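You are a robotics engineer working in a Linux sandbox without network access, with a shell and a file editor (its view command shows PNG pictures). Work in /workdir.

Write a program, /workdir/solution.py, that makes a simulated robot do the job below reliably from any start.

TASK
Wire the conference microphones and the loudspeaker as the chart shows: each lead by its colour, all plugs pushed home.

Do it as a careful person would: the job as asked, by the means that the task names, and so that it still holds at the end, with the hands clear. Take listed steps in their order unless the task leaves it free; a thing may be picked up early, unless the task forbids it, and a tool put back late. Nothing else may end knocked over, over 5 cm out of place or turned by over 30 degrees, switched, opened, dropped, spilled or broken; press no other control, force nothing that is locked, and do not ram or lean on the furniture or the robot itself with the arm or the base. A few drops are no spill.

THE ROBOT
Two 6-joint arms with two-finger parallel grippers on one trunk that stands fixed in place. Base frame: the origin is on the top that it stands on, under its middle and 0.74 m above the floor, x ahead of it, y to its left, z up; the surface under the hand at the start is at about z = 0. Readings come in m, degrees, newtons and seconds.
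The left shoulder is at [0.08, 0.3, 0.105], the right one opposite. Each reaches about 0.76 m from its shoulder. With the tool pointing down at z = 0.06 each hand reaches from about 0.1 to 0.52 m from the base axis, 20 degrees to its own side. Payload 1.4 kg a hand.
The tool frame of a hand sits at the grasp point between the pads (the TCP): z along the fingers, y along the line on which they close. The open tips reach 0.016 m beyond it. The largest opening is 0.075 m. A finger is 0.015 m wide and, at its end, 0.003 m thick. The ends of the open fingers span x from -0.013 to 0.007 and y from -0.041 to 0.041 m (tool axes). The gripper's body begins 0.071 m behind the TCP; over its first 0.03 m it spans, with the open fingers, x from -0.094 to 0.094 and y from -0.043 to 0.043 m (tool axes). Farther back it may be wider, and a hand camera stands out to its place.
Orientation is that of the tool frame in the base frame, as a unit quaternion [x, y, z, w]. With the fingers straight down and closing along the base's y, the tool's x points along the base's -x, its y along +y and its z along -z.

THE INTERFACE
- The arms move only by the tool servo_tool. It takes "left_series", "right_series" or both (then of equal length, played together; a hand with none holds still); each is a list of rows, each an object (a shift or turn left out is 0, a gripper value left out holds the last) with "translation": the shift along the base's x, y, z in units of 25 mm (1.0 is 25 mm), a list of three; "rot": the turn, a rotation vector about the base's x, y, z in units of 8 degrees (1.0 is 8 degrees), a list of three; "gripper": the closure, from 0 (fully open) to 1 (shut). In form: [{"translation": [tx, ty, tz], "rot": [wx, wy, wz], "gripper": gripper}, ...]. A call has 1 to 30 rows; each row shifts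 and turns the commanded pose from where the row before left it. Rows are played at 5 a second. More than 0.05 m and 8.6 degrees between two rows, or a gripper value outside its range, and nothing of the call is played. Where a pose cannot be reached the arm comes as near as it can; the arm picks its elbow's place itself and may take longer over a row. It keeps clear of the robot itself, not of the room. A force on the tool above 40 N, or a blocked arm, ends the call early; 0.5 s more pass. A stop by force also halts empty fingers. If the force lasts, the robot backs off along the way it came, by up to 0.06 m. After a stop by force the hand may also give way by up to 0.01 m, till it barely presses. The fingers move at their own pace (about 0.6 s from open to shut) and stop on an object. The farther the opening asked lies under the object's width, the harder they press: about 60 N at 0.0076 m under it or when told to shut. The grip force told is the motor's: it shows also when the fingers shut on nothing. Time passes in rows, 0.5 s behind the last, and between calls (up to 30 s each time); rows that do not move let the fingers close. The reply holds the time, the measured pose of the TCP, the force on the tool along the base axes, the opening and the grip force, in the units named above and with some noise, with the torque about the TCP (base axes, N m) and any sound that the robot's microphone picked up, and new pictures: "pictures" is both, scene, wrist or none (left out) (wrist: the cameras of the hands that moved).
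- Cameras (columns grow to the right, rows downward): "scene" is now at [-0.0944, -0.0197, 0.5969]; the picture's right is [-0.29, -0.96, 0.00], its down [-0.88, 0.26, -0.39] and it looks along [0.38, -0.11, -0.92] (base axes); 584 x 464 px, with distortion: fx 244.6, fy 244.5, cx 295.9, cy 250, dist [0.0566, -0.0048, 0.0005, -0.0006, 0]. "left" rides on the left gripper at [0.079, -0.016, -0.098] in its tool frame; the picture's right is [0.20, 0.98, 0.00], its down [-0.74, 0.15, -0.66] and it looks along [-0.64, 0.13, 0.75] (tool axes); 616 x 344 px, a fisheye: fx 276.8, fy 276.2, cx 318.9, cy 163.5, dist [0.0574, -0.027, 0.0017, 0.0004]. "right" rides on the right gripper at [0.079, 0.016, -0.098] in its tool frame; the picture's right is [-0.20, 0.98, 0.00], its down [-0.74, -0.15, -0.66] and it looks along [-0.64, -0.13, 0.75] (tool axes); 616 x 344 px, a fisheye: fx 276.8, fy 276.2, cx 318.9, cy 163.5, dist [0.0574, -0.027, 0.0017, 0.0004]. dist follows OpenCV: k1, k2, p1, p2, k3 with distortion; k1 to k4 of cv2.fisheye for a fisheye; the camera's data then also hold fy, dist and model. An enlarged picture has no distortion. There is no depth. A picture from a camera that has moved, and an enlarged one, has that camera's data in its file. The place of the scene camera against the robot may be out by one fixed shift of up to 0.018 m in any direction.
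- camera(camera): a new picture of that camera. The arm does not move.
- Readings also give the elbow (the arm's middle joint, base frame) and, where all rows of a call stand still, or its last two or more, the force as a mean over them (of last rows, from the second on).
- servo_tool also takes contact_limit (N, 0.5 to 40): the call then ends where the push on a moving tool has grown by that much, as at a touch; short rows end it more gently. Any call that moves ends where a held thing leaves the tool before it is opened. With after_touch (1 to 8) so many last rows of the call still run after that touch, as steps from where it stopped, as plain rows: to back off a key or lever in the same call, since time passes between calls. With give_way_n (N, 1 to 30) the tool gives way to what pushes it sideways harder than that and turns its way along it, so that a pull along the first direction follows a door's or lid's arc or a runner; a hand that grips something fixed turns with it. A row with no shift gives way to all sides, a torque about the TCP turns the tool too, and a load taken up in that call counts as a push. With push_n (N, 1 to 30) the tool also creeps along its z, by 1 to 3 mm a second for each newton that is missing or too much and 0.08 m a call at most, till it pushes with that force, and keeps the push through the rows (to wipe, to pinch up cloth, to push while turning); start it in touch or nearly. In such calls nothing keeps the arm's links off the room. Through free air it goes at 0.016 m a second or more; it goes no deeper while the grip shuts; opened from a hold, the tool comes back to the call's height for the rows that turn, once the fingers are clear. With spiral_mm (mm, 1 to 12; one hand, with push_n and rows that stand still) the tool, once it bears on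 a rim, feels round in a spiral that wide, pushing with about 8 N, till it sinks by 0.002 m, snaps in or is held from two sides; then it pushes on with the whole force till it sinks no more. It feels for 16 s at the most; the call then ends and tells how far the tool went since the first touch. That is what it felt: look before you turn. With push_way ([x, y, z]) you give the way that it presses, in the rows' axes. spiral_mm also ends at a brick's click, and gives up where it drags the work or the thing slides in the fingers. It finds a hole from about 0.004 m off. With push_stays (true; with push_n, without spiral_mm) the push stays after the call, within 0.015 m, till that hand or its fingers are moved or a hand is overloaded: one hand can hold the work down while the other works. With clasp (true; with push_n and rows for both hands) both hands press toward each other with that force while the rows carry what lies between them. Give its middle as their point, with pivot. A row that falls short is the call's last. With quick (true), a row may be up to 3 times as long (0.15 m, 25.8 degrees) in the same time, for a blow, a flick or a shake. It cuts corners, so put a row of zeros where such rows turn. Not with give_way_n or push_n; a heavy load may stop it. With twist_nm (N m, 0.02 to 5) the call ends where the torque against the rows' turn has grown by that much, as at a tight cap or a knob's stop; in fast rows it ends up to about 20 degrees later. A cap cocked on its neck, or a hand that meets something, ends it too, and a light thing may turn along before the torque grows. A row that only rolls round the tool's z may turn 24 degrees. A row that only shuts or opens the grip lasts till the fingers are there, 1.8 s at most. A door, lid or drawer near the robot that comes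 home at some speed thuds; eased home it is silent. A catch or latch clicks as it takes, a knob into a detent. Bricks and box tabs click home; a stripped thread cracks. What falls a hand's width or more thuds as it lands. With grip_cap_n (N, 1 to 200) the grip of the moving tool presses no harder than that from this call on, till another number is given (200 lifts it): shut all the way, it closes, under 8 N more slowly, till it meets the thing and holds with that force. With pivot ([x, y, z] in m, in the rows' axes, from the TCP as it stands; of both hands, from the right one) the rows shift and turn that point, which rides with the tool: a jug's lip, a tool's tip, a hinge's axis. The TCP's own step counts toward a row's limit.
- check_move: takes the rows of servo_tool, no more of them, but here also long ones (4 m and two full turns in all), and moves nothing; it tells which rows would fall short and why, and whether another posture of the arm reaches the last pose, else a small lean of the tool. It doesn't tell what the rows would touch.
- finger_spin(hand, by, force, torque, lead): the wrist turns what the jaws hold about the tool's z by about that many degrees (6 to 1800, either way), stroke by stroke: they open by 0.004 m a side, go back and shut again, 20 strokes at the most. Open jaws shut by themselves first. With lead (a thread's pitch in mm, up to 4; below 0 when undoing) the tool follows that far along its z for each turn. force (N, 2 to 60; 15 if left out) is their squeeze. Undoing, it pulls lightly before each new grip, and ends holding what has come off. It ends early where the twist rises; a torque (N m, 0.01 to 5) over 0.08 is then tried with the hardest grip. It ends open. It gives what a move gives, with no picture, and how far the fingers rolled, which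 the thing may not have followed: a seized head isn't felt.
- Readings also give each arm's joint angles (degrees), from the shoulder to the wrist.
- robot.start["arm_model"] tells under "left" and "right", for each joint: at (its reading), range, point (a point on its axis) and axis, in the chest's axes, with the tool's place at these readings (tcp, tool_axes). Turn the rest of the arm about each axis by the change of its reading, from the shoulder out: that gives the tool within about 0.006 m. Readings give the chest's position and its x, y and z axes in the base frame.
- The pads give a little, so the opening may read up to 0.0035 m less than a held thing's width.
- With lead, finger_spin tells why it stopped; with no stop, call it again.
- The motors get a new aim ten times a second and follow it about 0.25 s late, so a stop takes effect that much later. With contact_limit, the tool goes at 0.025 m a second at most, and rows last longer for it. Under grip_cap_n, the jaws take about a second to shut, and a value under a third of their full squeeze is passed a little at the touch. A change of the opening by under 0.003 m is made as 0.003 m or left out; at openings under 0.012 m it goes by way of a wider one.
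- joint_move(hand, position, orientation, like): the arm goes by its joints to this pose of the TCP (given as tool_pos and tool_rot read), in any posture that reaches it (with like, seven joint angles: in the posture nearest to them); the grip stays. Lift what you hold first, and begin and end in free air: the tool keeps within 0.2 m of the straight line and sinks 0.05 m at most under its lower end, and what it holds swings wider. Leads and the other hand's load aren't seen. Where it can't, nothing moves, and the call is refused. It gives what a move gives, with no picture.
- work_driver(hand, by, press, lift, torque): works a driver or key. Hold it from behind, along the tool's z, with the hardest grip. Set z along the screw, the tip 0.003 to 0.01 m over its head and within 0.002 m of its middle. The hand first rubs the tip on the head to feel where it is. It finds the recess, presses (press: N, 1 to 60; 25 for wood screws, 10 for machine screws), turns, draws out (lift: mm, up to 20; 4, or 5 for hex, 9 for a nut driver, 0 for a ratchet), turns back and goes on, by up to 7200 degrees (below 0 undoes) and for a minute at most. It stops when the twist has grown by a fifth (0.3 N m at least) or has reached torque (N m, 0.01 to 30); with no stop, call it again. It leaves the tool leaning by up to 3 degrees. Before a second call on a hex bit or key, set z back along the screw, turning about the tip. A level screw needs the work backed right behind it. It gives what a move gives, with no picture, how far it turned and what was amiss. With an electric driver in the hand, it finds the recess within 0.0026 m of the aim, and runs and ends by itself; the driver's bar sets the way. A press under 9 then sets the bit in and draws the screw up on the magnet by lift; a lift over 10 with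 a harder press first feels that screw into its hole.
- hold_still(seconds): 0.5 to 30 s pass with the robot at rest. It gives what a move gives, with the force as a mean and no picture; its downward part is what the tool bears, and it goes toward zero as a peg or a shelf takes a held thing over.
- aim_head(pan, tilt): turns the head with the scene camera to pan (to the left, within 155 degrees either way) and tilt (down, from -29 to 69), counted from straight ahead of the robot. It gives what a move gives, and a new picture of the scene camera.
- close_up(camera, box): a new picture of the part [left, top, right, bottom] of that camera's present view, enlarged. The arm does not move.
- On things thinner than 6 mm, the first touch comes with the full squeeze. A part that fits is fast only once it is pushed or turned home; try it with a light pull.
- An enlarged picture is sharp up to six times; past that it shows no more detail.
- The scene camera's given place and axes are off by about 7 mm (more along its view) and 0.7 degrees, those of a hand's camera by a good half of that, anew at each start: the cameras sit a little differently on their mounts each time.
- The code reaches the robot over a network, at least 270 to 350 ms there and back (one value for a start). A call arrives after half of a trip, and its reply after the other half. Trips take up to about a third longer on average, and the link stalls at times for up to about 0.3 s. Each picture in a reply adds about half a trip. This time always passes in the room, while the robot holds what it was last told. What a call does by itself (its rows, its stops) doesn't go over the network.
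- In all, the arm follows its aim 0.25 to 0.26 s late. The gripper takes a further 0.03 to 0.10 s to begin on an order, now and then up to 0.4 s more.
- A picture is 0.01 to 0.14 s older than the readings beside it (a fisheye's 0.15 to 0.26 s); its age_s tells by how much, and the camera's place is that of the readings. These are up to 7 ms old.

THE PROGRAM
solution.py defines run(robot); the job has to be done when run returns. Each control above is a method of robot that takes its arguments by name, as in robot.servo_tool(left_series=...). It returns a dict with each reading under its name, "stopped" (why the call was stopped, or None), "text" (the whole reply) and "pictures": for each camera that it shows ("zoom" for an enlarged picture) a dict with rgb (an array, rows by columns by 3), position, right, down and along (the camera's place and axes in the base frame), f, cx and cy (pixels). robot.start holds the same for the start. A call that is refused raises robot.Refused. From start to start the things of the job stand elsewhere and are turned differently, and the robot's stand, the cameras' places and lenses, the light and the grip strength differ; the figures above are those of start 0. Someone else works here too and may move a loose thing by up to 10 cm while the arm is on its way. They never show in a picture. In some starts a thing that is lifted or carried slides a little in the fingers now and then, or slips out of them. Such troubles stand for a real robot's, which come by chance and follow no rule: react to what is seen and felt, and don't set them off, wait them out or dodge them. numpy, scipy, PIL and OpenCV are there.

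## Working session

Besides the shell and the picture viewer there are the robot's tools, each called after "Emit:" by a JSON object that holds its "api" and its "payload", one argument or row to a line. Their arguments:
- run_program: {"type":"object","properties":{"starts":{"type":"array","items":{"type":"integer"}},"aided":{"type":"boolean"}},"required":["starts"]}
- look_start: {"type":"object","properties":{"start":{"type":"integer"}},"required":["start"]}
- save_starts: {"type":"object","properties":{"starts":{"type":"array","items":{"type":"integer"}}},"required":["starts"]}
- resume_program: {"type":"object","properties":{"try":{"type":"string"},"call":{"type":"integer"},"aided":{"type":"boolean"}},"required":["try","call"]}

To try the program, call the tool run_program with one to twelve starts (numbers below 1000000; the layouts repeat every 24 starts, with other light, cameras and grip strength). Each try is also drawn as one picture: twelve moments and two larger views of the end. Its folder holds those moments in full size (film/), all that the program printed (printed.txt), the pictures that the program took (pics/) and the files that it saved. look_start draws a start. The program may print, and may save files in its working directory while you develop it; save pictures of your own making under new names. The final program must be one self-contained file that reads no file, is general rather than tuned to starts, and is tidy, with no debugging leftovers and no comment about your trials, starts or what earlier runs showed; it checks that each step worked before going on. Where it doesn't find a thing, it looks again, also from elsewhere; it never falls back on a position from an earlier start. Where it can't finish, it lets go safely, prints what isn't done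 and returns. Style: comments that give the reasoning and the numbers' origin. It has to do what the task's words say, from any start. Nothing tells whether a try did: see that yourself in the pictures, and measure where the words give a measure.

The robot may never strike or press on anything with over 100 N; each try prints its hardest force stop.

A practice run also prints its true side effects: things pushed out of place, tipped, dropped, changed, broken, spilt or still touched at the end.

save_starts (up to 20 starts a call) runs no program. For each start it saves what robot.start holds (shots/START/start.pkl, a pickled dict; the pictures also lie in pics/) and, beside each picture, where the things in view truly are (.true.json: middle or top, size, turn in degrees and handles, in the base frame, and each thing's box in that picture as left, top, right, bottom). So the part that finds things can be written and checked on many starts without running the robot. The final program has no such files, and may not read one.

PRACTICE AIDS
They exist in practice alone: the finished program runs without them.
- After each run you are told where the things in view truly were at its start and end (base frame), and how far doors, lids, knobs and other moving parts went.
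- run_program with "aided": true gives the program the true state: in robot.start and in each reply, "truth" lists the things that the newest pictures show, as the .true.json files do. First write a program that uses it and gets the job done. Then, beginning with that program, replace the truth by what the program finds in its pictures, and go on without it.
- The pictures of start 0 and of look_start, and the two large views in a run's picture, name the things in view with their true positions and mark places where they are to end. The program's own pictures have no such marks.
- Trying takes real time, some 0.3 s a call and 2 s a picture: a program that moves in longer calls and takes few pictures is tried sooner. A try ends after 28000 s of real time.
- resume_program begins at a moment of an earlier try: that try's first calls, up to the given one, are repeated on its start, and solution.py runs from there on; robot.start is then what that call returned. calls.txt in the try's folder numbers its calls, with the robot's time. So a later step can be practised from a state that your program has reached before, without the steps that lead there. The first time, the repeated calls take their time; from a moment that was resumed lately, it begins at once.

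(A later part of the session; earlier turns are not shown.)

View /workdir/v/a.png

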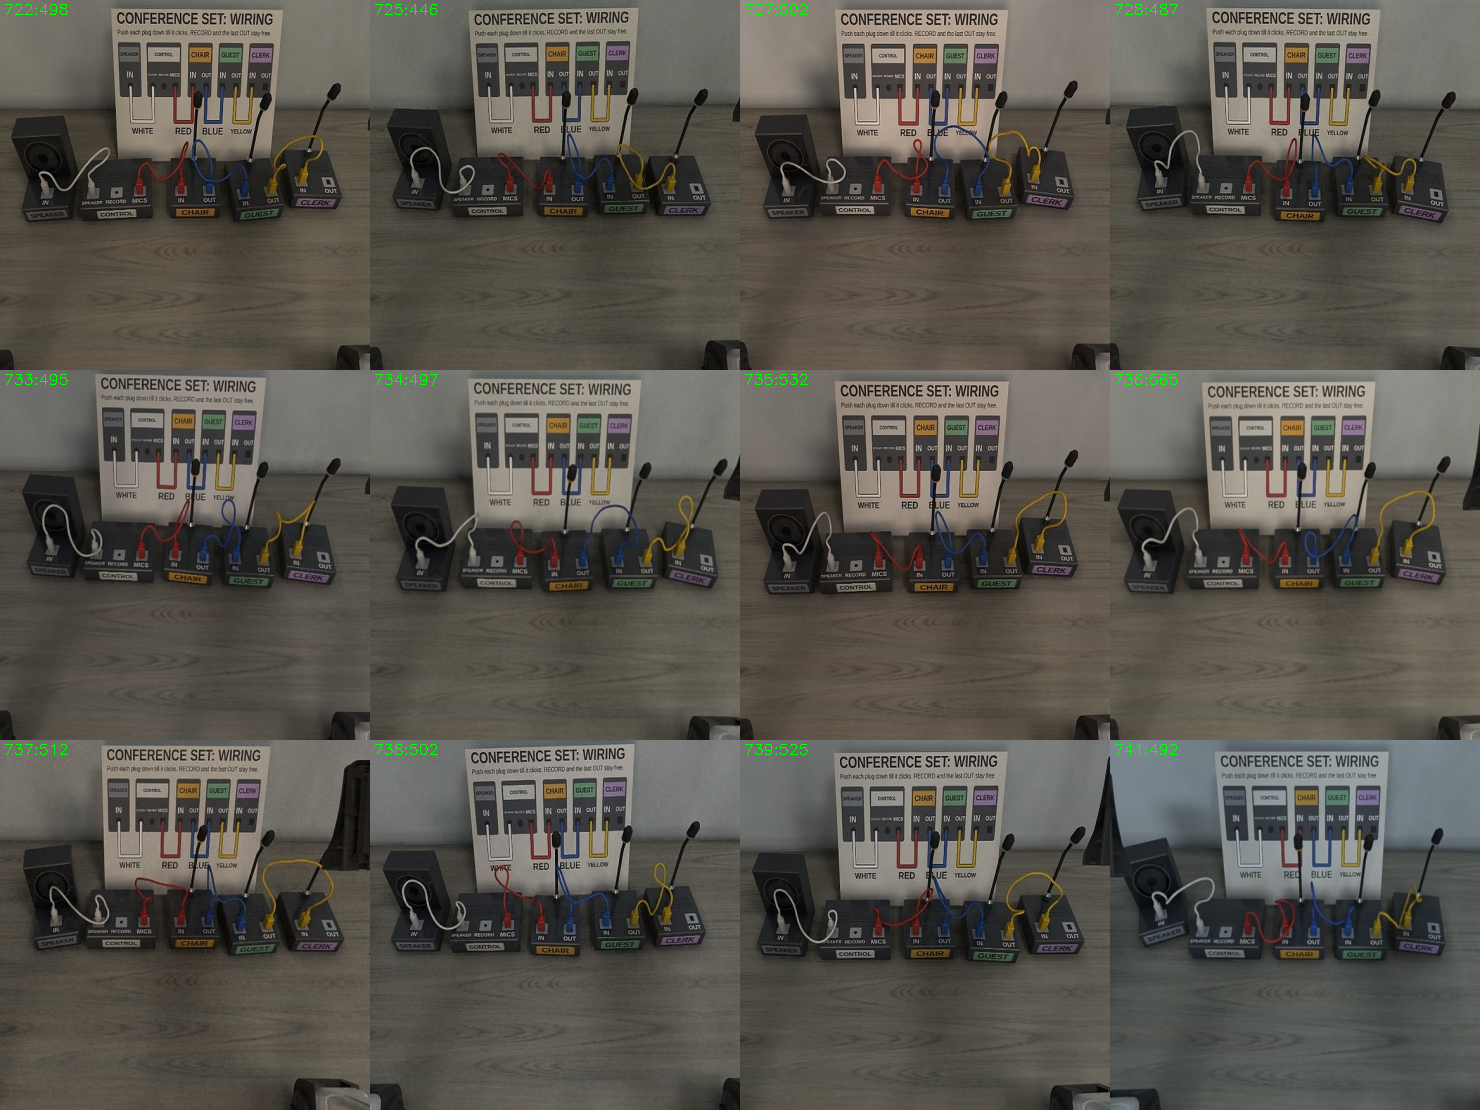

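```bash
cd /workdir; cat src/30_view.py; sed -n '1,199p' src/40_fit.py
```

```text
# ------------------------------------------------------------------------------------------------
# Pictures
# ------------------------------------------------------------------------------------------------

class View:
    """A picture with its camera's pose (x right, y down, z ahead), corrected by `fix`."""

    def __init__(self, picture, fix=np.eye(4)):
        self.rgb = np.asarray(picture["rgb"], np.float32)
        self.focus = picture["f"]
        self.centre = np.array([picture["cx"], picture["cy"]])
        self.size = np.array(self.rgb.shape[1::-1])
        self.bulge = np.ravel(picture.get("dist", (0, 0)))[:2]
        pose = shift(*picture["position"])
        pose[:3, :3] = np.column_stack([picture[axis] for axis in ("right", "down", "along")])
        self.pose = fix @ pose
        self.eye = self.pose[:3, 3]
        self.from_base = inverse(self.pose)

    def pixels(self, points):
        local = place(self.from_base, points)
        flat = local[..., :2] / np.maximum(local[..., 2:], 0.01)
        square = np.minimum((flat ** 2).sum(-1, keepdims=True), 4)
        return self.centre + self.focus * flat * np.polyval([*self.bulge[::-1], 1], square)

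    def rays(self, pixels):
        flat = (np.asarray(pixels) - self.centre) / self.focus
        rays = np.concatenate([flat, np.ones_like(flat[..., :1])], -1) @ self.pose[:3, :3].T
        return rays / length(rays)[..., None]

    def at_height(self, pixels, height):
        rays = self.rays(pixels)
        return self.eye + rays * (height - self.eye[Z]) / np.minimum(rays[..., 2:], -0.01)

    def scale(self, point):
        """Pixels to the metre at a point."""
        return self.focus / max(place(self.from_base, point)[Z], 0.01)

    def shows(self, pixels, border=2):
        return ((pixels >= border) & (pixels < self.size - border)).all(-1)


def sample(image, pixels):
    """An image's values at any array of pixel positions."""
    grid = np.asarray(pixels, np.float32).reshape(len(pixels), -1, 2)
    values = cv2.remap(image, grid, None, cv2.INTER_LINEAR, borderMode=cv2.BORDER_REPLICATE)
    return values.reshape(pixels.shape[:-1] + image.shape[2:])


def head_view(rig, point, radius, fix=np.eye(4)):
    """An enlarged picture of the head camera that shows `radius` metres round a point."""
    wide = View(rig.cameras["scene"], fix)
    half = np.clip(radius * wide.scale(point), 20, 0.45 * wide.size[Y])
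    middle = np.clip(wide.pixels(point), half, wide.size - half)
    box = np.r_[middle - half, middle + half].tolist()
    return View(rig.call("close_up", camera="scene", box=box)["pictures"]["zoom"], fix)


def hand_view(rig, hand, spread, rise=0.0):
    """An enlarged picture of a hand's camera, reaching `spread` radians to each side.

    The fingertips are about in its middle; `rise` shifts it toward where they point.
    """
    wide = View(rig.cameras[hand])
    half = min(spread * wide.focus, wide.size[Y] / 2 - 2)
    middle = np.clip(wide.centre - [0, rise * wide.focus], half, wide.size - half)
    box = np.r_[middle - half, middle + half].tolist()
    picture = rig.call("close_up", camera=hand, box=box)["pictures"]["zoom"]
    return View(picture, rig.tool(hand) @ rig.mount[hand] @ inverse(View(picture).pose))


FINGERTIP = np.array([[4.5, 1.7, 16.0]]) * MM  # the point of a finger that its camera sees foremost


def fingertip_pixels(view, backdrop):
    """The two fingertips, as what has come dark into the view since `backdrop`; right one first."""
    ratio = cv2.GaussianBlur((view.rgb.sum(2) + 9) / (backdrop.rgb.sum(2) + 9), (0, 0), 1.0)
    ratio /= np.median(ratio[:len(ratio) // 4])  # no finger comes here: it shows the exposure
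    labels, _ = ndimage.label(ndimage.binary_opening(ratio < 0.75, iterations=2))
    sizes = np.bincount(labels.ravel())[1:]
    tips = []
    for label in np.argsort(-sizes)[:2] + 1:
        rows, columns = np.nonzero(labels == label)
        width = np.sum(rows == rows.min() + 30)  # some 2.5 mm down, a tip is 2 to 3 mm wide
        if len(rows) > 5000 and rows.min() > 0 and 12 < width < 60:
            tips.append((columns[rows < rows.min() + 8].mean(), rows.min()))
    return np.array(sorted(tips, reverse=True)) if len(tips) == 2 else None


def fit_mount(sightings):
    """The hand camera's error that explains where the fingertips were seen at some openings."""
    def misfit(vector):
        unfix = inverse(from_vector(vector))
        pixels = [view.pixels(place(tool @ unfix, np.vstack(fingers(FINGERTIP, opening)))) - tips
                  for view, tool, opening, tips in sightings]
        # The robot's description puts the error at some 4 mm and 0.4 degrees.
        return np.r_[np.ravel(pixels), vector[:3] / (4 * MM), vector[3:] / (0.4 * DEG)]

    result = least_squares(misfit, np.zeros(6), x_scale=MM)
    return from_vector(result.x) if np.abs(result.fun).max() < 5 else None
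# ------------------------------------------------------------------------------------------------
# Finding a known shape's pose by laying its outline on the edges in a picture
# ------------------------------------------------------------------------------------------------

@dataclass
class Fit:
    pose: np.ndarray
    support: float  # the share of the visible outline that lies on a fitting edge; less if little shows

    def merit(self, guess):
        """Chance fits are many, so the further one is from the guess, the better it has to be."""
        return self.support - 2 * gap(self.pose, guess)[0]


def hidden(view, points, solids):
    """Which points lie behind one of some convex solids, each given by its corners."""
    result = np.zeros(len(points), bool)
    for corners in solids:
        faces = ConvexHull(corners).equations
        at_eye = faces[:, :3] @ view.eye + faces[:, 3]
        change = (points - view.eye) @ faces[:, :3].T
        crossing = -at_eye / np.where(change == 0, 1e-12, change)
        enters = np.where(change < 0, crossing, 0).max(1)
        leaves = np.where(change >= 0, crossing, 1).min(1)
        result |= enters < leaves
    return result


def within(pixels, corners):
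    """Which pixels lie inside a convex polygon."""
    across = (np.roll(corners, -1, axis=0) - corners)[:, ::-1] * [1, -1]
    sides = pixels @ across.T - (corners * across).sum(1)
    return (sides >= 0).all(1) | (sides <= 0).all(1)


def along_loop(view, pose, loop, spacing=0.8 * MM):
    """Evenly spaced points round a convex loop, and their outward directions in the picture."""
    loop = np.vstack([loop, loop[:1]])
    pixels = view.pixels(place(pose, loop))
    sides = np.diff(pixels, axis=0)
    ends = np.r_[0, np.cumsum(length(sides))]
    marks = np.arange(0.1, ends[-1], max(spacing * view.scale(pose[:3, 3]), 1.5))
    side = np.searchsorted(ends, marks) - 1
    normals = sides[side, ::-1] * [1, -1] / length(sides[side])[:, None]
    normals *= np.sign(((pixels[side] - pixels.mean(0)) * normals).sum())
    return np.column_stack([np.interp(marks, ends, column) for column in loop.T]), normals


def find_edges(view, shape, pixels, normals, painted, reach, side):
    """The best edge across each outline point, up to `reach` pixels off, and its worth (0 to 1).

    Where a shape is `painted`, its `contrast` rates whether the colours `side` pixels to each side
    suit it.  Bare metal mirrors the room, so there any edge will do.  So does paint that is seen at
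    a glancing angle, which is why an edge of the wrong colours still counts for something.
    """
    steps = np.arange(-reach - side - 1, reach + side + 2)
    across = pixels[:, None] + steps[:, None] * normals[:, None]
    along = normals[:, None, ::-1] * [1, -1]
    colours = np.mean([sample(view.rgb, across + k * along) for k in (-1.5, 0, 1.5)], 0)
    # The root gives edges in the shade their due; on that scale, grain has slopes under 1.5.
    slope = ndimage.gaussian_filter1d(20 * np.sqrt(colours + 5), 1.0, axis=1, order=1)
    if shape.is_round:  # its shading is a long slope, not an edge
        slope -= ndimage.median_filter(slope, (1, 2 * side + 3, 1))
    slope = length(slope)
    colours = ndimage.gaussian_filter1d(colours, 0.8, axis=1)
    suits = shape.contrast(colours[:, :-2 * side], colours[:, 2 * side:])
    worth = np.where(painted[:, None], 0.3 + 0.7 * suits, 1)
    steps, slope = steps[side:-side], slope[:, side:-side]
    peaks = slope >= ndimage.maximum_filter1d(slope, 3, axis=1)
    merit = peaks * np.sqrt(slope) * worth * (1 - 0.4 * (steps / reach) ** 2)
    best, each = merit[:, 1:-1].argmax(1) + 1, np.arange(len(pixels))
    before, at, after = (slope[each, best + k] for k in (-1, 0, 1))
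    fraction = np.clip((after - before) / np.maximum(4 * at - 2 * before - 2 * after, 0.1), -1, 1)
    return (pixels + (steps[best] + fraction)[:, None] * normals,
            (worth * peaks)[each, best] * ramp(at, 1.5, 4))


def fit_outline(view, shape, guess, doubt, reach, covers=(), expected=None, axes=np.eye(4)):
    """Move a shape from `guess` until its outline lies on edges, sought up to `reach` metres off.

    `doubt` says how far (three shifts in mm and three turns in degrees, along `axes`) the pose may
    be from what is `expected`; it settles what the picture leaves open.  `covers` are solids that
    may hide parts of the outline.
    """
    expected = guess if expected is None else expected
    leeway = np.kron(np.eye(2), axes[:3, :3].T @ expected[:3, :3])
    leeway /= (np.array(doubt) * np.repeat([MM, DEG], 3))[:, None]
    prior = leeway.T @ leeway
    vector = to_vector(inverse(expected) @ guess)
    scale = view.scale(guess[:3, 3])
    close = max(1.0, 0.15 * MM * scale)  # in pixels: how well the shapes are known
    side = max(3, int(MM * scale))  # clear of an edge's blur and of its rounded rim
    for span in np.geomspace(max(reach * scale, 3 * close), 3 * close, 6):
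        pose = expected @ from_vector(vector)
        points, normals, painted = shape.outline(view, pose)
        pixels = view.pixels(place(pose, points))
        seen = view.shows(pixels) & ~hidden(view, place(pose, points), covers)
        if np.sum(seen & painted) < 20:
            return Fit(guess, 0.0)
        points, normals, painted = points[seen], normals[seen], painted[seen]
        edges, worth = find_edges(view, shape, pixels[seen], normals, painted, int(span), side)
        worth[~painted] *= worth[painted].mean()  # metal alone does not tell whose plug it is

        def misses(trial):
            pixels = view.pixels(place(expected @ from_vector(trial), points))
            return ((pixels - edges) * normals).sum(1)

        for _ in range(3):  # Gauss-Newton, with stray edges weighed down
            miss = misses(vector)
            slopes = np.column_stack([misses(vector + step) - miss for step in 1e-5 * np.eye(6)])
            slopes /= 1e-5
            scatter = span / 3
            weights = worth / (scatter ** 2 + miss ** 2) * (np.abs(miss) < span)
            vector = vector - np.linalg.solve((slopes.T * weights) @ slopes + prior,
                                              (slopes.T * weights) @ miss + prior @ vector)
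    on_edge = worth / (1 + (misses(vector) / (1.5 * close)) ** 2)
    support = np.average(on_edge, weights=1 + painted) * ramp(seen.mean(), 0, 0.5)
    return Fit(expected @ from_vector(vector), support)


def locate(view, shape, guesses, doubt, reach, covers=(), axes=np.eye(4)):
    """The best fit of a shape that is turned like one of the guesses and within `reach` of it.

    Each guess's outline is slid over the picture; the few places where the colours on its two
    sides suit best are then fitted.
    """
    step = 1.5 * MM
    scale = view.scale(guesses[0][:3, 3])
    soft = cv2.GaussianBlur(view.rgb, (0, 0), 0.3 * step * scale)
    steps = np.arange(-round(reach / step), round(reach / step) + 1) * step
    slides = grid(steps, steps, 0)
    starts = []
    for guess in guesses:
        points, normals, painted = shape.outline(view, guess)
        if painted.sum() < 20:
            continue
        points, normals = points[painted][::2], normals[painted][::2]
        pixels = view.pixels(place(guess, points)) + scale * slides[..., None, :2]
        inside, outside = (sample(soft, pixels + way * step * scale * normals) for way in (-1, 1))
        merit = (shape.contrast(inside, outside) * view.shows(pixels)).mean(-1)
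        peaks = (merit == ndimage.maximum_filter(merit, 5)) & (merit > 0.1)
        starts += [(value, guess, slide) for value, slide in zip(merit[peaks], slides[peaks])]
    tries = 5 + len(guesses) // 20
    fits = [fit_outline(view, shape, shift(*view.pose[:3, :3] @ slide) @ guess, doubt, 2 * step,
                        covers, guess, axes)
            for _, guess, slide in sorted(starts, key=lambda start: -start[0])[:tries]]
    fits.append(fit_outline(view, shape, guesses[0], doubt, 2 * step, covers, axes=axes))
    return max(fits, key=lambda fit: fit.merit(guesses[0]))


def guesses_round(view, pose, depths, swings=(0,)):
    """A pose, also nearer and further (mm), and swung about the line of sight (degrees)."""
    middle = pose[:3, 3]
    ray = (middle - view.eye) / length(middle - view.eye)
    return np.array([from_vector(np.r_[middle + ray * depth * MM, ray * swing * DEG])
                     @ shift(*-middle) @ pose for depth in depths for swing in swings])


# ------------------------------------------------------------------------------------------------
# The plugs.  A plug's frame sits in the middle of its body: x toward the nose, y across its wide
# face.  The sizes (mm) were measured in enlarged pictures and with the gripper.
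# ------------------------------------------------------------------------------------------------

def block(back, front, width, height, rounding=0.0):
    """The corners of a box with rounded edges, in metres."""
    half = np.array([front - back, width, height]) / 2
    bulge = np.array([v for v in itertools.product(range(3), repeat=3) if 2 in v], float)
    corner = np.unique(half - rounding + rounding * bulge / length(bulge)[:, None], axis=0)
    signs = np.array(list(itertools.product((-1, 1), repeat=3)))
    return ((signs[:, None] * corner).reshape(-1, 3) + [(front + back) / 2, 0, 0]) * MM


def turned_part(*rings):
    """The corners of a round part, from its (x, radius) pairs, in metres."""
    angles = np.linspace(0, 2 * np.pi, 24, endpoint=False)
    return np.array([(x, r * np.cos(a), r * np.sin(a)) for x, r in rings for a in angles]) * MM


def tint(rgb, colour):
    """How strongly a pixel has a colour, whatever the light's strength: about 1 on a lead.

    The grey room comes to 0.25 under the strongest colour casts, and a plug's face that is seen
    at a glancing angle fades to 0.5.
    """
    r, g, b = np.moveaxis(rgb / (rgb.sum(-1, keepdims=True) + 15), -1, 0)
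    if colour == "red":
        return (r - g) / 0.48
    if colour == "blue":
        return (b - r) / 0.4
    if colour == "yellow":
        return (np.minimum(r, g) - b) / 0.33
    return 1 - ramp(np.ptp([r, g, b], axis=0), 0.12, 0.2)


PLUG_FACE, PLUG_TAIL, PLUG_RADIUS = 14.5 * MM, -24.4 * MM, 7.5 * MM  # the same on all plugs
TAIL = np.array([PLUG_TAIL - 0.03, 0, 0])  # up to here the cable runs straight on
# How far apart a lead's two tails may be.  Of its cable's 0.325 m, that leaves some slack.
LEASH, KNOTTED_LEASH = 0.22, 0.18
```

```bash
cd /workdir; sed -n '258,340p' src/40_fit.py; sed -n '95,140p' src/50_units.py; cat src/55_chart.py; awk 'length>100{print FILENAME":"FNR": "$0}' src/*.py
```

```text
        return own * np.max([1 - beyond, ramp(step, 0, 0.25), 0.5 * ramp(-step, 0, 0.15)], 0)


def lead_mask(view, colour, scale):
    """The pixels that have a lead's colour; `scale` is the view's pixels to the metre."""
    rgb = cv2.GaussianBlur(view.rgb, (0, 0), 1.0)
    mask = tint(rgb, colour) > 0.5
    if colour == "white":  # a white lead is some 1.5 times as light as the table round it
        light = rgb.mean(-1).astype(np.uint8)
        mask &= light > 1.2 * cv2.medianBlur(light, min(int(0.04 * scale), 120) * 2 + 1)
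    return mask


def plug_spots(view, colour, scale):
    """The pixels at the middles of patches of a lead's colour that are too thick for its cable.

    A plug may touch its cable or the other plug, so a patch's thickest parts count too, and so do
    the halves of one that is longer than a plug.
    """
    mask = ndimage.binary_closing(lead_mask(view, colour, scale),  # bridges glints on the edges
                                  iterations=int(1.5 * MM * scale) + 1)
    depth = ndimage.distance_transform_edt(mask) / scale
    spots = []
    for least in (4 * MM, 7 * MM):
        labels, count = ndimage.label(depth > least)
        for label in range(1, count + 1):
            pixels, weights = np.argwhere(labels == label)[:, ::-1], depth[labels == label] ** 2
            offsets = (pixels - pixels.mean(0)) / scale
            along = offsets @ np.linalg.eigh(offsets.T @ offsets)[1][:, -1]
            for part in [..., along < 0, along > 0] if np.ptp(along) > 0.033 else [...]:
                spot = np.average(pixels[part], 0, weights[part])
                if (np.ptp(along) < 0.1 and weights[part].max() > (4.5 * MM) ** 2
                        and all(length(spot - other) > 4 * MM * scale for other in spots)):
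                    spots.append(spot)
    return [spot for spot in spots if view.shows(spot, 0.025 * scale)]


def fit_loose_plug(view, plug, pixel, level):
    """The pose of a plug that is seen at a pixel and rests on a level.

    Mostly it lies flat.  A cable that rises from it lifts its tail, and a twisted one rolls it.
    """
    def best_fit(dips, rolls, doubt):
        poses = plug.turns(range(0, 360, 15), dips, rolls)
        heights = level - place(poses, plug.corners)[..., Z].min(1)
        poses[:, :3, 3] = view.at_height(pixel, heights[:, None])
        return locate(view, plug, poses, doubt, 4.5 * MM)

    flat = best_fit([0], [0], (20, 20, 1, 3, 3, 15))
    if not 0.3 < flat.support < (0.72 if plug.is_round else 0.88):  # white never fits as well
        return flat
    lifted = best_fit((5, 25, 50, 80), (0, -30, 30), (20, 20, 1, 10, 10, 15))
    is_upright = -lifted.pose[Z, X] > np.sin(65 * DEG)  # so seems one that points at the robot
    return clearly_better(flat, lifted, 0.3 if is_upright else 0.06)


def clearly_better(likely, other, chance=0.06):
    """Of two fits the likely one, unless the other is better by more than chance makes it."""
    return other if other.merit(likely.pose) > likely.support + chance else likely


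def seek_plug(view, plug, guess, covers, reach, enough):
    """A plug's pose close to a guess; the search widens until the support is `enough`."""
    doubt = (20, 20, 20, 5, 5, 5)
    guesses = guesses_round(view, guess, (0, -18, 18), (0, -10, 10))
    fit = locate(view, plug, guesses if reach > 0.02 else guesses[:1], doubt, reach, covers)
    if fit.support < (0.7 if reach > 0.02 else 0.5):
        guesses = guesses_round(view, guess, range(-40, 41, 20), (0, -15, 15))
        fit = clearly_better(fit, locate(view, plug, guesses, doubt, 1.7 * reach, covers))
    turns = plug.turns((0, -18, 18), (0, -10, 10, -22, 22, -40, 40), (0, -30, 30))
    for _ in range(3):
        if fit.support >= enough:
            break
        guesses = (guesses_round(view, fit.pose, (0, -18, 18))[:, None] @ turns).reshape(-1, 4, 4)
        turned = locate(view, plug, guesses, (20, 20, 20, 15, 15, 15), 0.009, covers)
        if clearly_better(fit, turned) is fit:
            break
        fit = turned
    return fit
    corners = place(turn(Z, yaws), grid([-12, -10, 10, 12], [-12, -10, 10, 12], 0).reshape(-1, 3))
    plates = []
    for spot in ndimage.center_of_mass(likeness, labels, range(1, count + 1)):
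        lit = sample(light, (corners[..., :2] + spot)[..., ::-1]).mean(1)
        yaw = np.angle(np.sum(lit * np.exp(4j * yaws))) / 4
        plates.append(frame @ shift(*(np.array(spot) * MM - radius)) @ turn(Z, yaw))
    return plates


def colour_at(view, pose, points):
    return np.median(sample(view.rgb, view.pixels(place(pose, points.reshape(-1, 3)))), 0)


def sight_units(view, middle, radius, units):
    """(unit, fit) for whatever looks like a unit with a free socket near a point.

    Each plate is tried as each socket of each unit.  A try is right where the unit's other plates
    and its label are then found in their places.
    """
    label = grid(UNIT_FRONT, np.linspace(-41, 41, 21) * MM, np.array([-31, -30, -12, -11]) * MM)
    sightings = []
    for plate in find_plates(view, middle, radius):
        grey, dark = colour_at(view, plate, 0.7 * PLATE), colour_at(view, plate, 1.3 * PLATE)
        for unit, quarter in itertools.product(units, range(4)):
            for y, _ in unit.sockets.values():
                pose = plate @ turn(Z, quarter * 90 * DEG) @ shift(y=-y)
                corners = grid([UNIT_FRONT, 0.02], [-unit.width / 2, unit.width / 2], [-0.03, 0])
                if (place(inverse(pose), view.eye)[X] > -0.15  # its front would be turned away
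                        or not view.shows(view.pixels(place(pose, corners))).all()):
                    continue
                colour = colour_at(view, pose, label)
                if colour.max() > 1.1 * dark.max() and unit.name in label_names(colour, grey):
                    fit = fit_outline(view, unit, pose, (30, 30, 30, 0.01, 0.01, 8), 4 * MM)
                    if fit.support > 0.4:
                        sightings.append((unit, fit))
    return sightings


def best_sightings(sightings):
    """Name -> fit.  Of two that claim one spot, that which explains more plates is right."""
    chosen = {}
    for unit, fit in sorted(sightings, key=lambda s: -s[1].support ** 2 * len(s[0].sockets)):
        if unit.name not in chosen and all(gap(fit.pose, other.pose)[0] > 0.095
                                           for other in chosen.values()):
            chosen[unit.name] = fit
    return chosen
# ------------------------------------------------------------------------------------------------
# The chart.  It draws the row of units at half size, as dark boxes, and each lead as a line that
# hangs from one socket to another.  Its frame sits in the middle of the boxes, z up the sheet.
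# ------------------------------------------------------------------------------------------------

COLOURS = ("white", "red", "blue", "yellow")
CHART_SCALE, CHART_GAP, CHART_BOX_HEIGHT = 0.51, 16.5 * MM, 104 * MM  # measured in its picture
CHART_FOOT = shift(x=0.115) @ turn(Y, 30 * DEG)  # it leans back from just behind the row


class Chart:
    is_round = False

    def __init__(self, units):
        """`units` stand in this order from left to right."""
        self.units = units
        edges = np.cumsum([0] + [CHART_SCALE * unit.width + CHART_GAP for unit in units])
        self.middles = (edges[-1] - edges[:-1] - edges[1:]) / 2

    def outline(self, view, pose):
        pieces = []
        for unit, middle in zip(self.units, self.middles):
            loop = rounded_loop(CHART_BOX_HEIGHT / MM, CHART_SCALE * unit.width / MM, 4)
            points, normals = along_loop(view, pose, place(shift(y=middle) @ turn(Y, 90 * DEG), loop),
                                         6 * MM)
            pieces.append((points, normals, np.full(len(points), True)))
        return tuple(np.concatenate(piece) for piece in zip(*pieces))

    @staticmethod
    def contrast(inside, outside):
        return ramp(np.log((outside.sum(-1) + 9) / (inside.sum(-1) + 9)), 0.1, 0.5)

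    def read(self, view, guess):
        """(unit, socket) -> colour: for each colour, the two sockets with most of it under them."""
        guesses = guesses_round(view, guess, (0, -25, 25), np.arange(-6, 7, 1.5))
        fit = locate(view, self, guesses, (40, 40, 40, 6, 6, 6), 0.06)
        if fit.support < 0.5:
            raise Setback("the chart is not in sight")
        keys = [(unit.name, name) for unit in self.units for name in unit.sockets]
        sockets = [middle + CHART_SCALE * y for unit, middle in zip(self.units, self.middles)
                   for y, _ in unit.sockets.values()]

        def under_sockets(ys, zs):
            strip = grid(0, ys, zs).reshape(-1, 3) * MM
            return sample(view.rgb, view.pixels(place(fit.pose @ shift(y=np.array(sockets)), strip)))

        wiring = {}
        for colour in COLOURS:
            if colour == "white":  # it shows best on its short way across the dark box
                strips = under_sockets(range(-5, 6), range(-49, -33))
                marked = strips.sum(-1) > 1.8 * np.percentile(strips.sum(-1), 30)
            else:  # wide enough to show a line's corner where a gooseneck hides its leg
                strips, marked = under_sockets(range(-17, 18), range(-110, -30)), True
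            areas = np.sum(marked & (tint(strips, colour) > 0.5), 1)
            wiring.update({keys[k]: colour for k in np.argsort(-areas)[:2] if areas[k] > 25})
        if len(wiring) < 2 * len(COLOURS):
            raise Setback("the chart's lines cannot be told apart")
        return wiring
src/20_rig.py:108:             if tool_distance(self.told[hand], self.joints(hand)) > 0.08 and self.force(hand)[Z] < 5.5:
src/20_rig.py:125:         self.play({hand: [*q, q[-1], q[-1], paths[hand][-1]] for hand, q in leading.items()}, opening)
src/20_rig.py:151:         """Move through tool poses, a row for each, while a point on the tool presses with forces."""
src/20_rig.py:158:         """Press down with a point on the tool, and turn about it till the tool stands `like` a pose.
src/40_fit.py:8:     support: float  # the share of the visible outline that lies on a fitting edge; less if little shows
src/40_fit.py:228:             return ~hidden(view, place(pose, points), [place(pose, s) for s in (*self.jaws, *solids)])
src/40_fit.py:240:             free = in_sight(points) & (points[:, X] > PLUG_TAIL + 0.1 * MM)  # the cable goes on there
src/50_units.py:74:     """For a millimetre grid on a level: how much lighter than hole and surround a plate would be."""
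src/55_chart.py:24:             points, normals = along_loop(view, pose, place(shift(y=middle) @ turn(Y, 90 * DEG), loop),
src/55_chart.py:45:             return sample(view.rgb, view.pixels(place(fit.pose @ shift(y=np.array(sockets)), strip)))
src/60_bench.py:9: # Balls that the arms keep out of where they can.  A wrist may be 0.03 m from where it is read, and a
src/60_bench.py:38:         self.whim = 0  # chance in the plans' costs, so that a way that has failed is not tried for ever
src/60_bench.py:132:         nodes = np.vstack([ends, nodes[free(nodes) & (joint_room(nodes).min(-1) > 2 * DEG)][:count]])
src/70_plan.py:2: # Choosing grips and places.  Many choices are drawn up, each gets a cost, and the cheapest is taken.
src/70_plan.py:129:     """The best way for a hand to pick up a plug; `onward` gives the cost of going on with each part.
src/80_sight.py:69:         """Strike off the plugs that are no longer in a unit, and note how proud the others stand."""
src/80_sight.py:76:                                 (0.3, 1, 5, 1, 1, 1), 4 * MM, axes=unit.pose) for rise in (0, 6, 12)))
src/85_hands.py:37:         """Lift a hand from where it starts and fold the arm, before anything is known of the room."""
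src/85_hands.py:297:         """One hand takes the plug from the other; `plan` gives the meeting for the giver's grasp."""
src/87_plugging.py:53:         covers = [*rig.finger_solids(hand), place(pose, self.plug.body), place(pose, self.plug.nose)]
src/87_plugging.py:68:         x, y, z, tilt, *forces = (np.interp(np.arange(rows[-1]) + 1, rows, each) for each in columns)
src/87_plugging.py:113:         """A plug that has not been heard to snap is pulled: it comes out again unless it is home."""
src/87_plugging.py:162:             if not self.is_in():  # else it is pushed again later: carrying it off would drag the unit
src/90_job.py:29:                       key=lambda key: length(self.bench.socket(key)[:3, 3] - ARM_BASE[OTHER[worker]]))
src/90_job.py:46:         """Bring a plug into a hand that reaches the sockets, gripped for plugging; gives that hand."""
src/90_job.py:52:         poses = persist(self.lookout.loose_plugs, plug, self.front, 2 if hands.anchor is None else 1,
src/90_job.py:71:         return plan_meeting(self.bench, self.plug, worker, hold, vice, self.hands.anchor, self.front)
src/90_job.py:156:         """Not if the other plug may have come out: it could then not be drawn from among the units."""
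```

```bash
cd /workdir && ls src && wc -l src/*.py && cat build.sh && awk 'length>100{print FILENAME":"FNR": "$0}' src/*.py
```

```text
00_head.py
10_arm.py
20_rig.py
30_view.py
40_fit.py
50_units.py
55_chart.py
60_bench.py
70_plan.py
80_sight.py
85_hands.py
87_plugging.py
90_job.py
   132 src/00_head.py
   150 src/10_arm.py
   191 src/20_rig.py
   100 src/30_view.py
   336 src/40_fit.py
   140 src/50_units.py
    58 src/55_chart.py
   150 src/60_bench.py
   459 src/70_plan.py
   134 src/80_sight.py
   329 src/85_hands.py
   189 src/87_plugging.py
   279 src/90_job.py
  2647 total
#!/bin/bash
# ./build.sh            -> final solution.py
# ./build.sh a.py b.py  -> solution.py with the dev layers appended
cd /workdir
python3 - "$@" <<'P'
import sys,glob
lib='\n\n\n'.join(open(f).read().strip('\n') for f in sorted(glob.glob('src/*.py')))+'\n'
open('lib.py','w').write(lib)
s=lib+''.join('\n\n'+open(f).read() for f in sys.argv[1:])
compile(s,'solution.py','exec')
open('solution.py','w').write(s)
P
src/20_rig.py:108:             if tool_distance(self.told[hand], self.joints(hand)) > 0.08 and self.force(hand)[Z] < 5.5:
src/20_rig.py:125:         self.play({hand: [*q, q[-1], q[-1], paths[hand][-1]] for hand, q in leading.items()}, opening)
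src/20_rig.py:151:         """Move through tool poses, a row for each, while a point on the tool presses with forces."""
src/20_rig.py:158:         """Press down with a point on the tool, and turn about it till the tool stands `like` a pose.
src/40_fit.py:8:     support: float  # the share of the visible outline that lies on a fitting edge; less if little shows
src/40_fit.py:228:             return ~hidden(view, place(pose, points), [place(pose, s) for s in (*self.jaws, *solids)])
src/40_fit.py:240:             free = in_sight(points) & (points[:, X] > PLUG_TAIL + 0.1 * MM)  # the cable goes on there
src/50_units.py:74:     """For a millimetre grid on a level: how much lighter than hole and surround a plate would be."""
src/55_chart.py:24:             points, normals = along_loop(view, pose, place(shift(y=middle) @ turn(Y, 90 * DEG), loop),
src/55_chart.py:45:             return sample(view.rgb, view.pixels(place(fit.pose @ shift(y=np.array(sockets)), strip)))
src/60_bench.py:9: # Balls that the arms keep out of where they can.  A wrist may be 0.03 m from where it is read, and a
src/60_bench.py:38:         self.whim = 0  # chance in the plans' costs, so that a way that has failed is not tried for ever
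src/60_bench.py:132:         nodes = np.vstack([ends, nodes[free(nodes) & (joint_room(nodes).min(-1) > 2 * DEG)][:count]])
src/70_plan.py:2: # Choosing grips and places.  Many choices are drawn up, each gets a cost, and the cheapest is taken.
src/70_plan.py:129:     """The best way for a hand to pick up a plug; `onward` gives the cost of going on with each part.
src/80_sight.py:69:         """Strike off the plugs that are no longer in a unit, and note how proud the others stand."""
src/80_sight.py:76:                                 (0.3, 1, 5, 1, 1, 1), 4 * MM, axes=unit.pose) for rise in (0, 6, 12)))
src/85_hands.py:37:         """Lift a hand from where it starts and fold the arm, before anything is known of the room."""
src/85_hands.py:297:         """One hand takes the plug from the other; `plan` gives the meeting for the giver's grasp."""
src/87_plugging.py:53:         covers = [*rig.finger_solids(hand), place(pose, self.plug.body), place(pose, self.plug.nose)]
src/87_plugging.py:68:         x, y, z, tilt, *forces = (np.interp(np.arange(rows[-1]) + 1, rows, each) for each in columns)
src/87_plugging.py:113:         """A plug that has not been heard to snap is pulled: it comes out again unless it is home."""
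src/87_plugging.py:162:             if not self.is_in():  # else it is pushed again later: carrying it off would drag the unit
src/90_job.py:29:                       key=lambda key: length(self.bench.socket(key)[:3, 3] - ARM_BASE[OTHER[worker]]))
src/90_job.py:46:         """Bring a plug into a hand that reaches the sockets, gripped for plugging; gives that hand."""
src/90_job.py:52:         poses = persist(self.lookout.loose_plugs, plug, self.front, 2 if hands.anchor is None else 1,
src/90_job.py:71:         return plan_meeting(self.bench, self.plug, worker, hold, vice, self.hands.anchor, self.front)
src/90_job.py:156:         """Not if the other plug may have come out: it could then not be drawn from among the units."""
```

```bash
cd /workdir && cat rep.py && cat chk.py && cat exp/dbg.py exp/e19.py exp/lim.py | head -200
```

```text
def rep(p,a,b,n=1):
    s=open(p).read();assert a in s,(p,a[:60]);open(p,'w').write(s.replace(a,b) if n==0 else s.replace(a,b,n))
def between(p,a,b,new):
    s=open(p).read();i=s.index(a);j=s.index(b,i+1) if b else len(s);open(p,'w').write(s[:i]+new+s[j:])
# undefined and unused names
import ast,builtins,sys,re
s=open('lib.py').read();t=ast.parse(s)
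loads=set();stores=set();attrs=set();defs={}
for n in ast.walk(t):
    if isinstance(n,ast.Name): (loads if isinstance(n.ctx,ast.Load) else stores).add(n.id)
    elif isinstance(n,(ast.FunctionDef,ast.ClassDef)): stores.add(n.name)
    elif isinstance(n,ast.arg): stores.add(n.arg)
    elif isinstance(n,ast.alias): stores.add((n.asname or n.name).split('.')[0])
    elif isinstance(n,ast.ExceptHandler) and n.name: stores.add(n.name)
    elif isinstance(n,ast.Attribute):
        if isinstance(n.ctx,ast.Load): attrs.add(n.attr)
        else: defs[n.attr]=1
print('undefined',loads-stores-set(dir(builtins)))
print('unused',stores-loads-attrs, set(defs)-attrs)
import numpy,cv2,scipy.ndimage
from scipy.spatial.transform import Rotation
known=set(dir(numpy)+dir(numpy.ndarray)+dir(cv2)+dir(dict)+dir(list)+dir(set)+dir(str)+dir(Rotation)+dir(scipy.ndimage)+dir(numpy.linalg)+dir(numpy.random.default_rng()))
print('attrs',attrs-stores-set(defs)-known)
print('long',[(i+1,len(l)) for i,l in enumerate(s.split('\n')) if len(l)>100])
import pickle,time
np.set_printoptions(precision=1,suppress=True,linewidth=200)
LOG=[]
_logf=None
def dump(e):
    global _logf
    if _logf is None: _logf=open('log.pkl','wb')
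    pickle.dump(e,_logf);_logf.flush()
def note(*a):
    with open('notes.txt','a') as f: print('[%d]'%len(LOG),*a,file=f)
_call=Rig.call
def _c(s,control,**k):
    r=_call(s,control,**k)
    e=dict(name=control,k=k,told={h:q.copy() for h,q in s.told.items()},r={a:b for a,b in s.reading.items() if a!='pictures'},pics=list(r['pictures']),mount=dict(s.mount),truth=r.get('truth'))
    LOG.append(control);e['n']=len(LOG);dump(e)
    known=('t','left_','right_','chest','head','stopped','text','pictures','truth')
    ex={a:b for a,b in r.items() if not (a in known or a.startswith(known[1:5]) or 'joints allow' in a or 'stops so far' in a)}
    if control=='servo_tool' and (ex or r['stopped']): note('EXTRA',r['stopped'],ex)
    return r
Rig.call=_c
_follow=Rig.follow
def _f(s,paths,*a,**k):
    q0={h:s.joints(h) for h in paths};lag=dict(s.lag)
    if len(paths)>1: note('travel_together',len(paths['left']),'rows')
    try: _follow(s,paths,*a,**k)
    finally:
        for hand,path in paths.items(): dump(dict(name='follow',n=len(LOG),hand=hand,q0=q0[hand],path=path,q1=s.joints(hand),lag=lag[hand]))
Rig.follow=_f
import os,sys
_NP=[0]
def _draw(view,shape,pose,text,covers=(),half=.04,size=300):
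    c=view.pixels(pose[:3,3]);h=half*view.scale(pose[:3,3])
    if isinstance(shape,(Unit,Chart)) or h>view.size[0]/2: c=view.size/2;h=view.size[0]/2
    k=size/(2*h);off=c-h
    im=cv2.warpAffine(cv2.GaussianBlur(view.rgb,(0,0),max(.3,.3/k)),np.array([[k,0,(-off[0]+.5)*k-.5],[0,k,(-off[1]+.5)*k-.5]]),(size,size))
    im=np.clip(im*1.25,0,255).astype(np.uint8)
    P,n,_=shape.outline(view,pose);H=hidden(view,place(pose,P),covers)
    for p,hh in zip((view.pixels(place(pose,P))-off+.5)*k-.5,H):
        x,y=int(round(p[0])),int(round(p[1]))
        if 0<=x<size and 0<=y<size: im[y,x]=(255,0,255) if hh else (0,255,0)
    cv2.putText(im,text,(2,12),0,.45,(255,255,255))
    os.makedirs('f',exist_ok=True);_NP[0]+=1
    cv2.imwrite('fit_%03d_%d.jpg'%(len(LOG),_NP[0]),im[:,:,::-1],[cv2.IMWRITE_JPEG_QUALITY,95,cv2.IMWRITE_JPEG_SAMPLING_FACTOR,cv2.IMWRITE_JPEG_SAMPLING_FACTOR_444])
U6=np.repeat([MM,DEG],3)
_locate=locate
def locate(view,shape,guesses,doubt,reach,covers=(),*a,**k):
    f=_locate(view,shape,guesses,doubt,reach,covers,*a,**k)
    dump(dict(name='locate',n=len(LOG),shape=getattr(shape,'colour',None) or getattr(shape,'name','CHART'),guesses=guesses,doubt=doubt,reach=reach,covers=covers,cam=view.pose,pose=f.pose,support=f.support,by=sys._getframe(1).f_code.co_name))
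    if view.eye[0]>0:
        _draw(view,shape,f.pose,'%d %.2f'%(len(LOG),f.support),covers)
        note('  fit %.2f'%f.support,to_vector(inverse(guesses[0])@f.pose)/U6)
    return f
def wrapm(cls,name,show=False):
    fn=getattr(cls,name)
    def w(s,*a,**k):
        note(name,*[x for x in a if isinstance(x,(str,tuple))],'t=%.0f'%s.rig.reading['t'])
        r=fn(s,*a,**k)
        if show: note('  ->',r)
        return r
    setattr(cls,name,w)
def checkpoint(job,**extra):
    d=lambda o:{k:v for k,v in o.__dict__.items() if k not in('rig','bench','robot','units','hands','lookout','plug')}
    st=dict(rig=d(job.rig),units={n:u.pose for n,u in job.bench.units.items()},bench=d(job.bench),job=d(job),hands=d(job.hands),lookout=d(job.lookout),plug=job.hands.plug and job.hands.plug.colour,extra=extra)
    pickle.dump(st,open('ck%d.pkl'%len(LOG),'wb'));note('CHECKPOINT')
def restore(robot,file):
    st=pickle.load(open(file,'rb'));job=Job.__new__(Job);job.rig=Rig.__new__(Rig);job.rig.__dict__.update(st['rig']);job.rig.robot=robot
    job.bench=Bench();job.bench.__dict__.update(st['bench']);job.__dict__.update(st['job'])
    job.hands=Hands(job.rig,job.bench);job.lookout=Lookout(job.rig,job.bench);job.hands.__dict__.update(st['hands']);job.lookout.__dict__.update(st['lookout'])
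    job.hands.plug=st['plug'] and Plug(st['plug'])
    for n,p in st['units'].items(): job.bench.units[n].pose=p
    LOG.extend([0]*int(file.split('ck')[-1][:-4]))
    return job,st['extra']
for _n in ('pass_to','let_go','lay_down','lay_out'): wrapm(Hands,_n)
_pick=Hands.pick
def _pk(s,pick,plan):
    g=pick.grasp;note('pick',pick.hand,pick.part,'cost %.1f lean %d'%(pick.cost,round(np.arctan2(g[0,2],-g[0,0])/DEG)),'t=%.0f'%s.rig.reading['t']);return _pick(s,pick,plan)
Hands.pick=_pk
def eul(p): return '%s(%d,%d,%d)'%(np.round(p[:3,3]*1e3).astype(int),*Rotation.from_matrix(p[:3,:3]).as_euler('ZYX',degrees=True))
_take=Hands.take
def _t(s,hand,pose,part):
    h0=inverse(s.rig.tool(hand))@pose
    try: _take(s,hand,pose,part)
    finally: note('take',hand,part,'%.1f'%(s.rig.opening(hand)*1e3),h0[:3,3]*1e3,'lean %.0f'%(np.arctan2(h0[2,0],-h0[0,0])/DEG))
Hands.take=_t
_las=Plugging.look
def _l(s,*a,**k):
    r=_las(s,*a,**k)
    P=inverse(s.unit.pose)@s.rig.tool(s.hand)@s.hands.held[s.hand]
    note('   tip',r,'axis',P[:2,0]/DEG,'yaw %.1f'%(np.arctan2(P[1,1],P[0,1])/DEG));return r
Plugging.look=_l
_ih=Plugging.is_home
def _ihh(s):
    r=_ih(s);note('HOME' if r else 'NOT HOME',s.key,'t=%.0f'%s.rig.reading['t']);return r
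Plugging.is_home=_ihh
wrapm(Plugging,'run')
_press=Rig.press
def _p(s,hand,point,force,like):
    _press(s,hand,point,force,like);note('   press %.0f'%force,s.reading.get(hand+'_force'),'z %.1f'%(s.tool(hand)[2,3]*1e3))
Rig.press=_p
_connect=Lead.connect
LIMIT=[1e9]
class Enough(Exception): pass
_li=Lead.__init__
def _lii(s,job,colour):
    JOB[:]=[job];checkpoint(job);note('CONNECT',colour,'t=%.0f'%job.rig.reading['t'])
    if job.rig.reading['t']>LIMIT[0]: raise Enough()
    _li(s,job,colour)
Lead.__init__=_lii
def _cn(s):
    try: _connect(s)
    except Setback as e:
        note('SETBACK',str(e)[:110]);shot(s,s.front,'setback');raise
Lead.connect=_cn
_ffe=Lead.fetch_far_end
def _ff(s,w):
    try: _ffe(s,w)
    except Setback as e:
        note('SETBACK far',str(e)[:110]);shot(s,s.front,'setback');raise
Lead.fetch_far_end=_ff
def shot(job,p,name,r=.3):
    v=job.lookout.view(p+[0,0,.05],r);cv2.imwrite('%s_%03d.jpg'%(name,len(LOG)),v.rgb[:,:,::-1].astype(np.uint8))
_lp=Lookout.loose_plugs
def _lpp(s,*a,**k):
    r=_lp(s,*a,**k);note('loose',*[eul(p) for p in r]);return r
Lookout.loose_plugs=_lpp
_rv=Lookout.review
def _rvv(s,unit):
    P=unit.pose.copy();n=set(s.bench.plugged);_rv(s,unit);d,a=gap(P,unit.pose)
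    if d==0 or d>.006 or a>3*DEG or n!=set(s.bench.plugged): note('REVIEW',unit.name,'%.0f mm %.0f deg'%(d*1e3,a/DEG),n-set(s.bench.plugged))
Lookout.review=_rvv
_work=Job.work
def _wk(s):
    try: _work(s)
    except Enough: pass
    finally:
        note('END',len(s.bench.plugged),'t=%.0f'%s.rig.reading['t']);shot(s,s.bench.row[:3,3],'end',.36)
Job.work=_wk
JOB=[]
_rs=Lead.reseat
def _rss(s,key):
    note('RESEAT',key,'%.1f'%(s.bench.rises.get(key,0)*1e3),'t=%.0f'%s.rig.reading['t'])
    try: _rs(s,key)
    except Setback as e:
        note('SETBACK reseat',str(e)[:110]);raise
Lead.reseat=_rss
wrapm(Lead,'fetch_knotted_end')
_pr=Plugging.run
def _prr(s):
    if JOB: checkpoint(JOB[0],hand=s.hand,key=s.key)
    _pr(s)
Plugging.run=_prr
def _si(s,text):
    Exception.__init__(s,text);f=sys._getframe(1);n=[]
    while f and len(n)<5:
        if f.f_code.co_name[0]!='_' and f.f_code.co_name not in('w','persist','play','follow','check_sight'): n.append(f.f_code.co_name)
        f=f.f_back
    note('RETRY',text[:90],'@','<'.join(n))
Setback.__init__=_si
wrapm(Plugging,'shed_cable')
_plo=plan_lay_out
def plan_lay_out(b,w,p,seen):
    r=_plo(b,w,p,seen);note('landing',eul(r[1]),len(seen));return r
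import builtins
def print(*a,**k):
    if 'file' in k: builtins.print(*a,**k)
    else: note('PRINT',*a)
LIMIT[0]=2500
```

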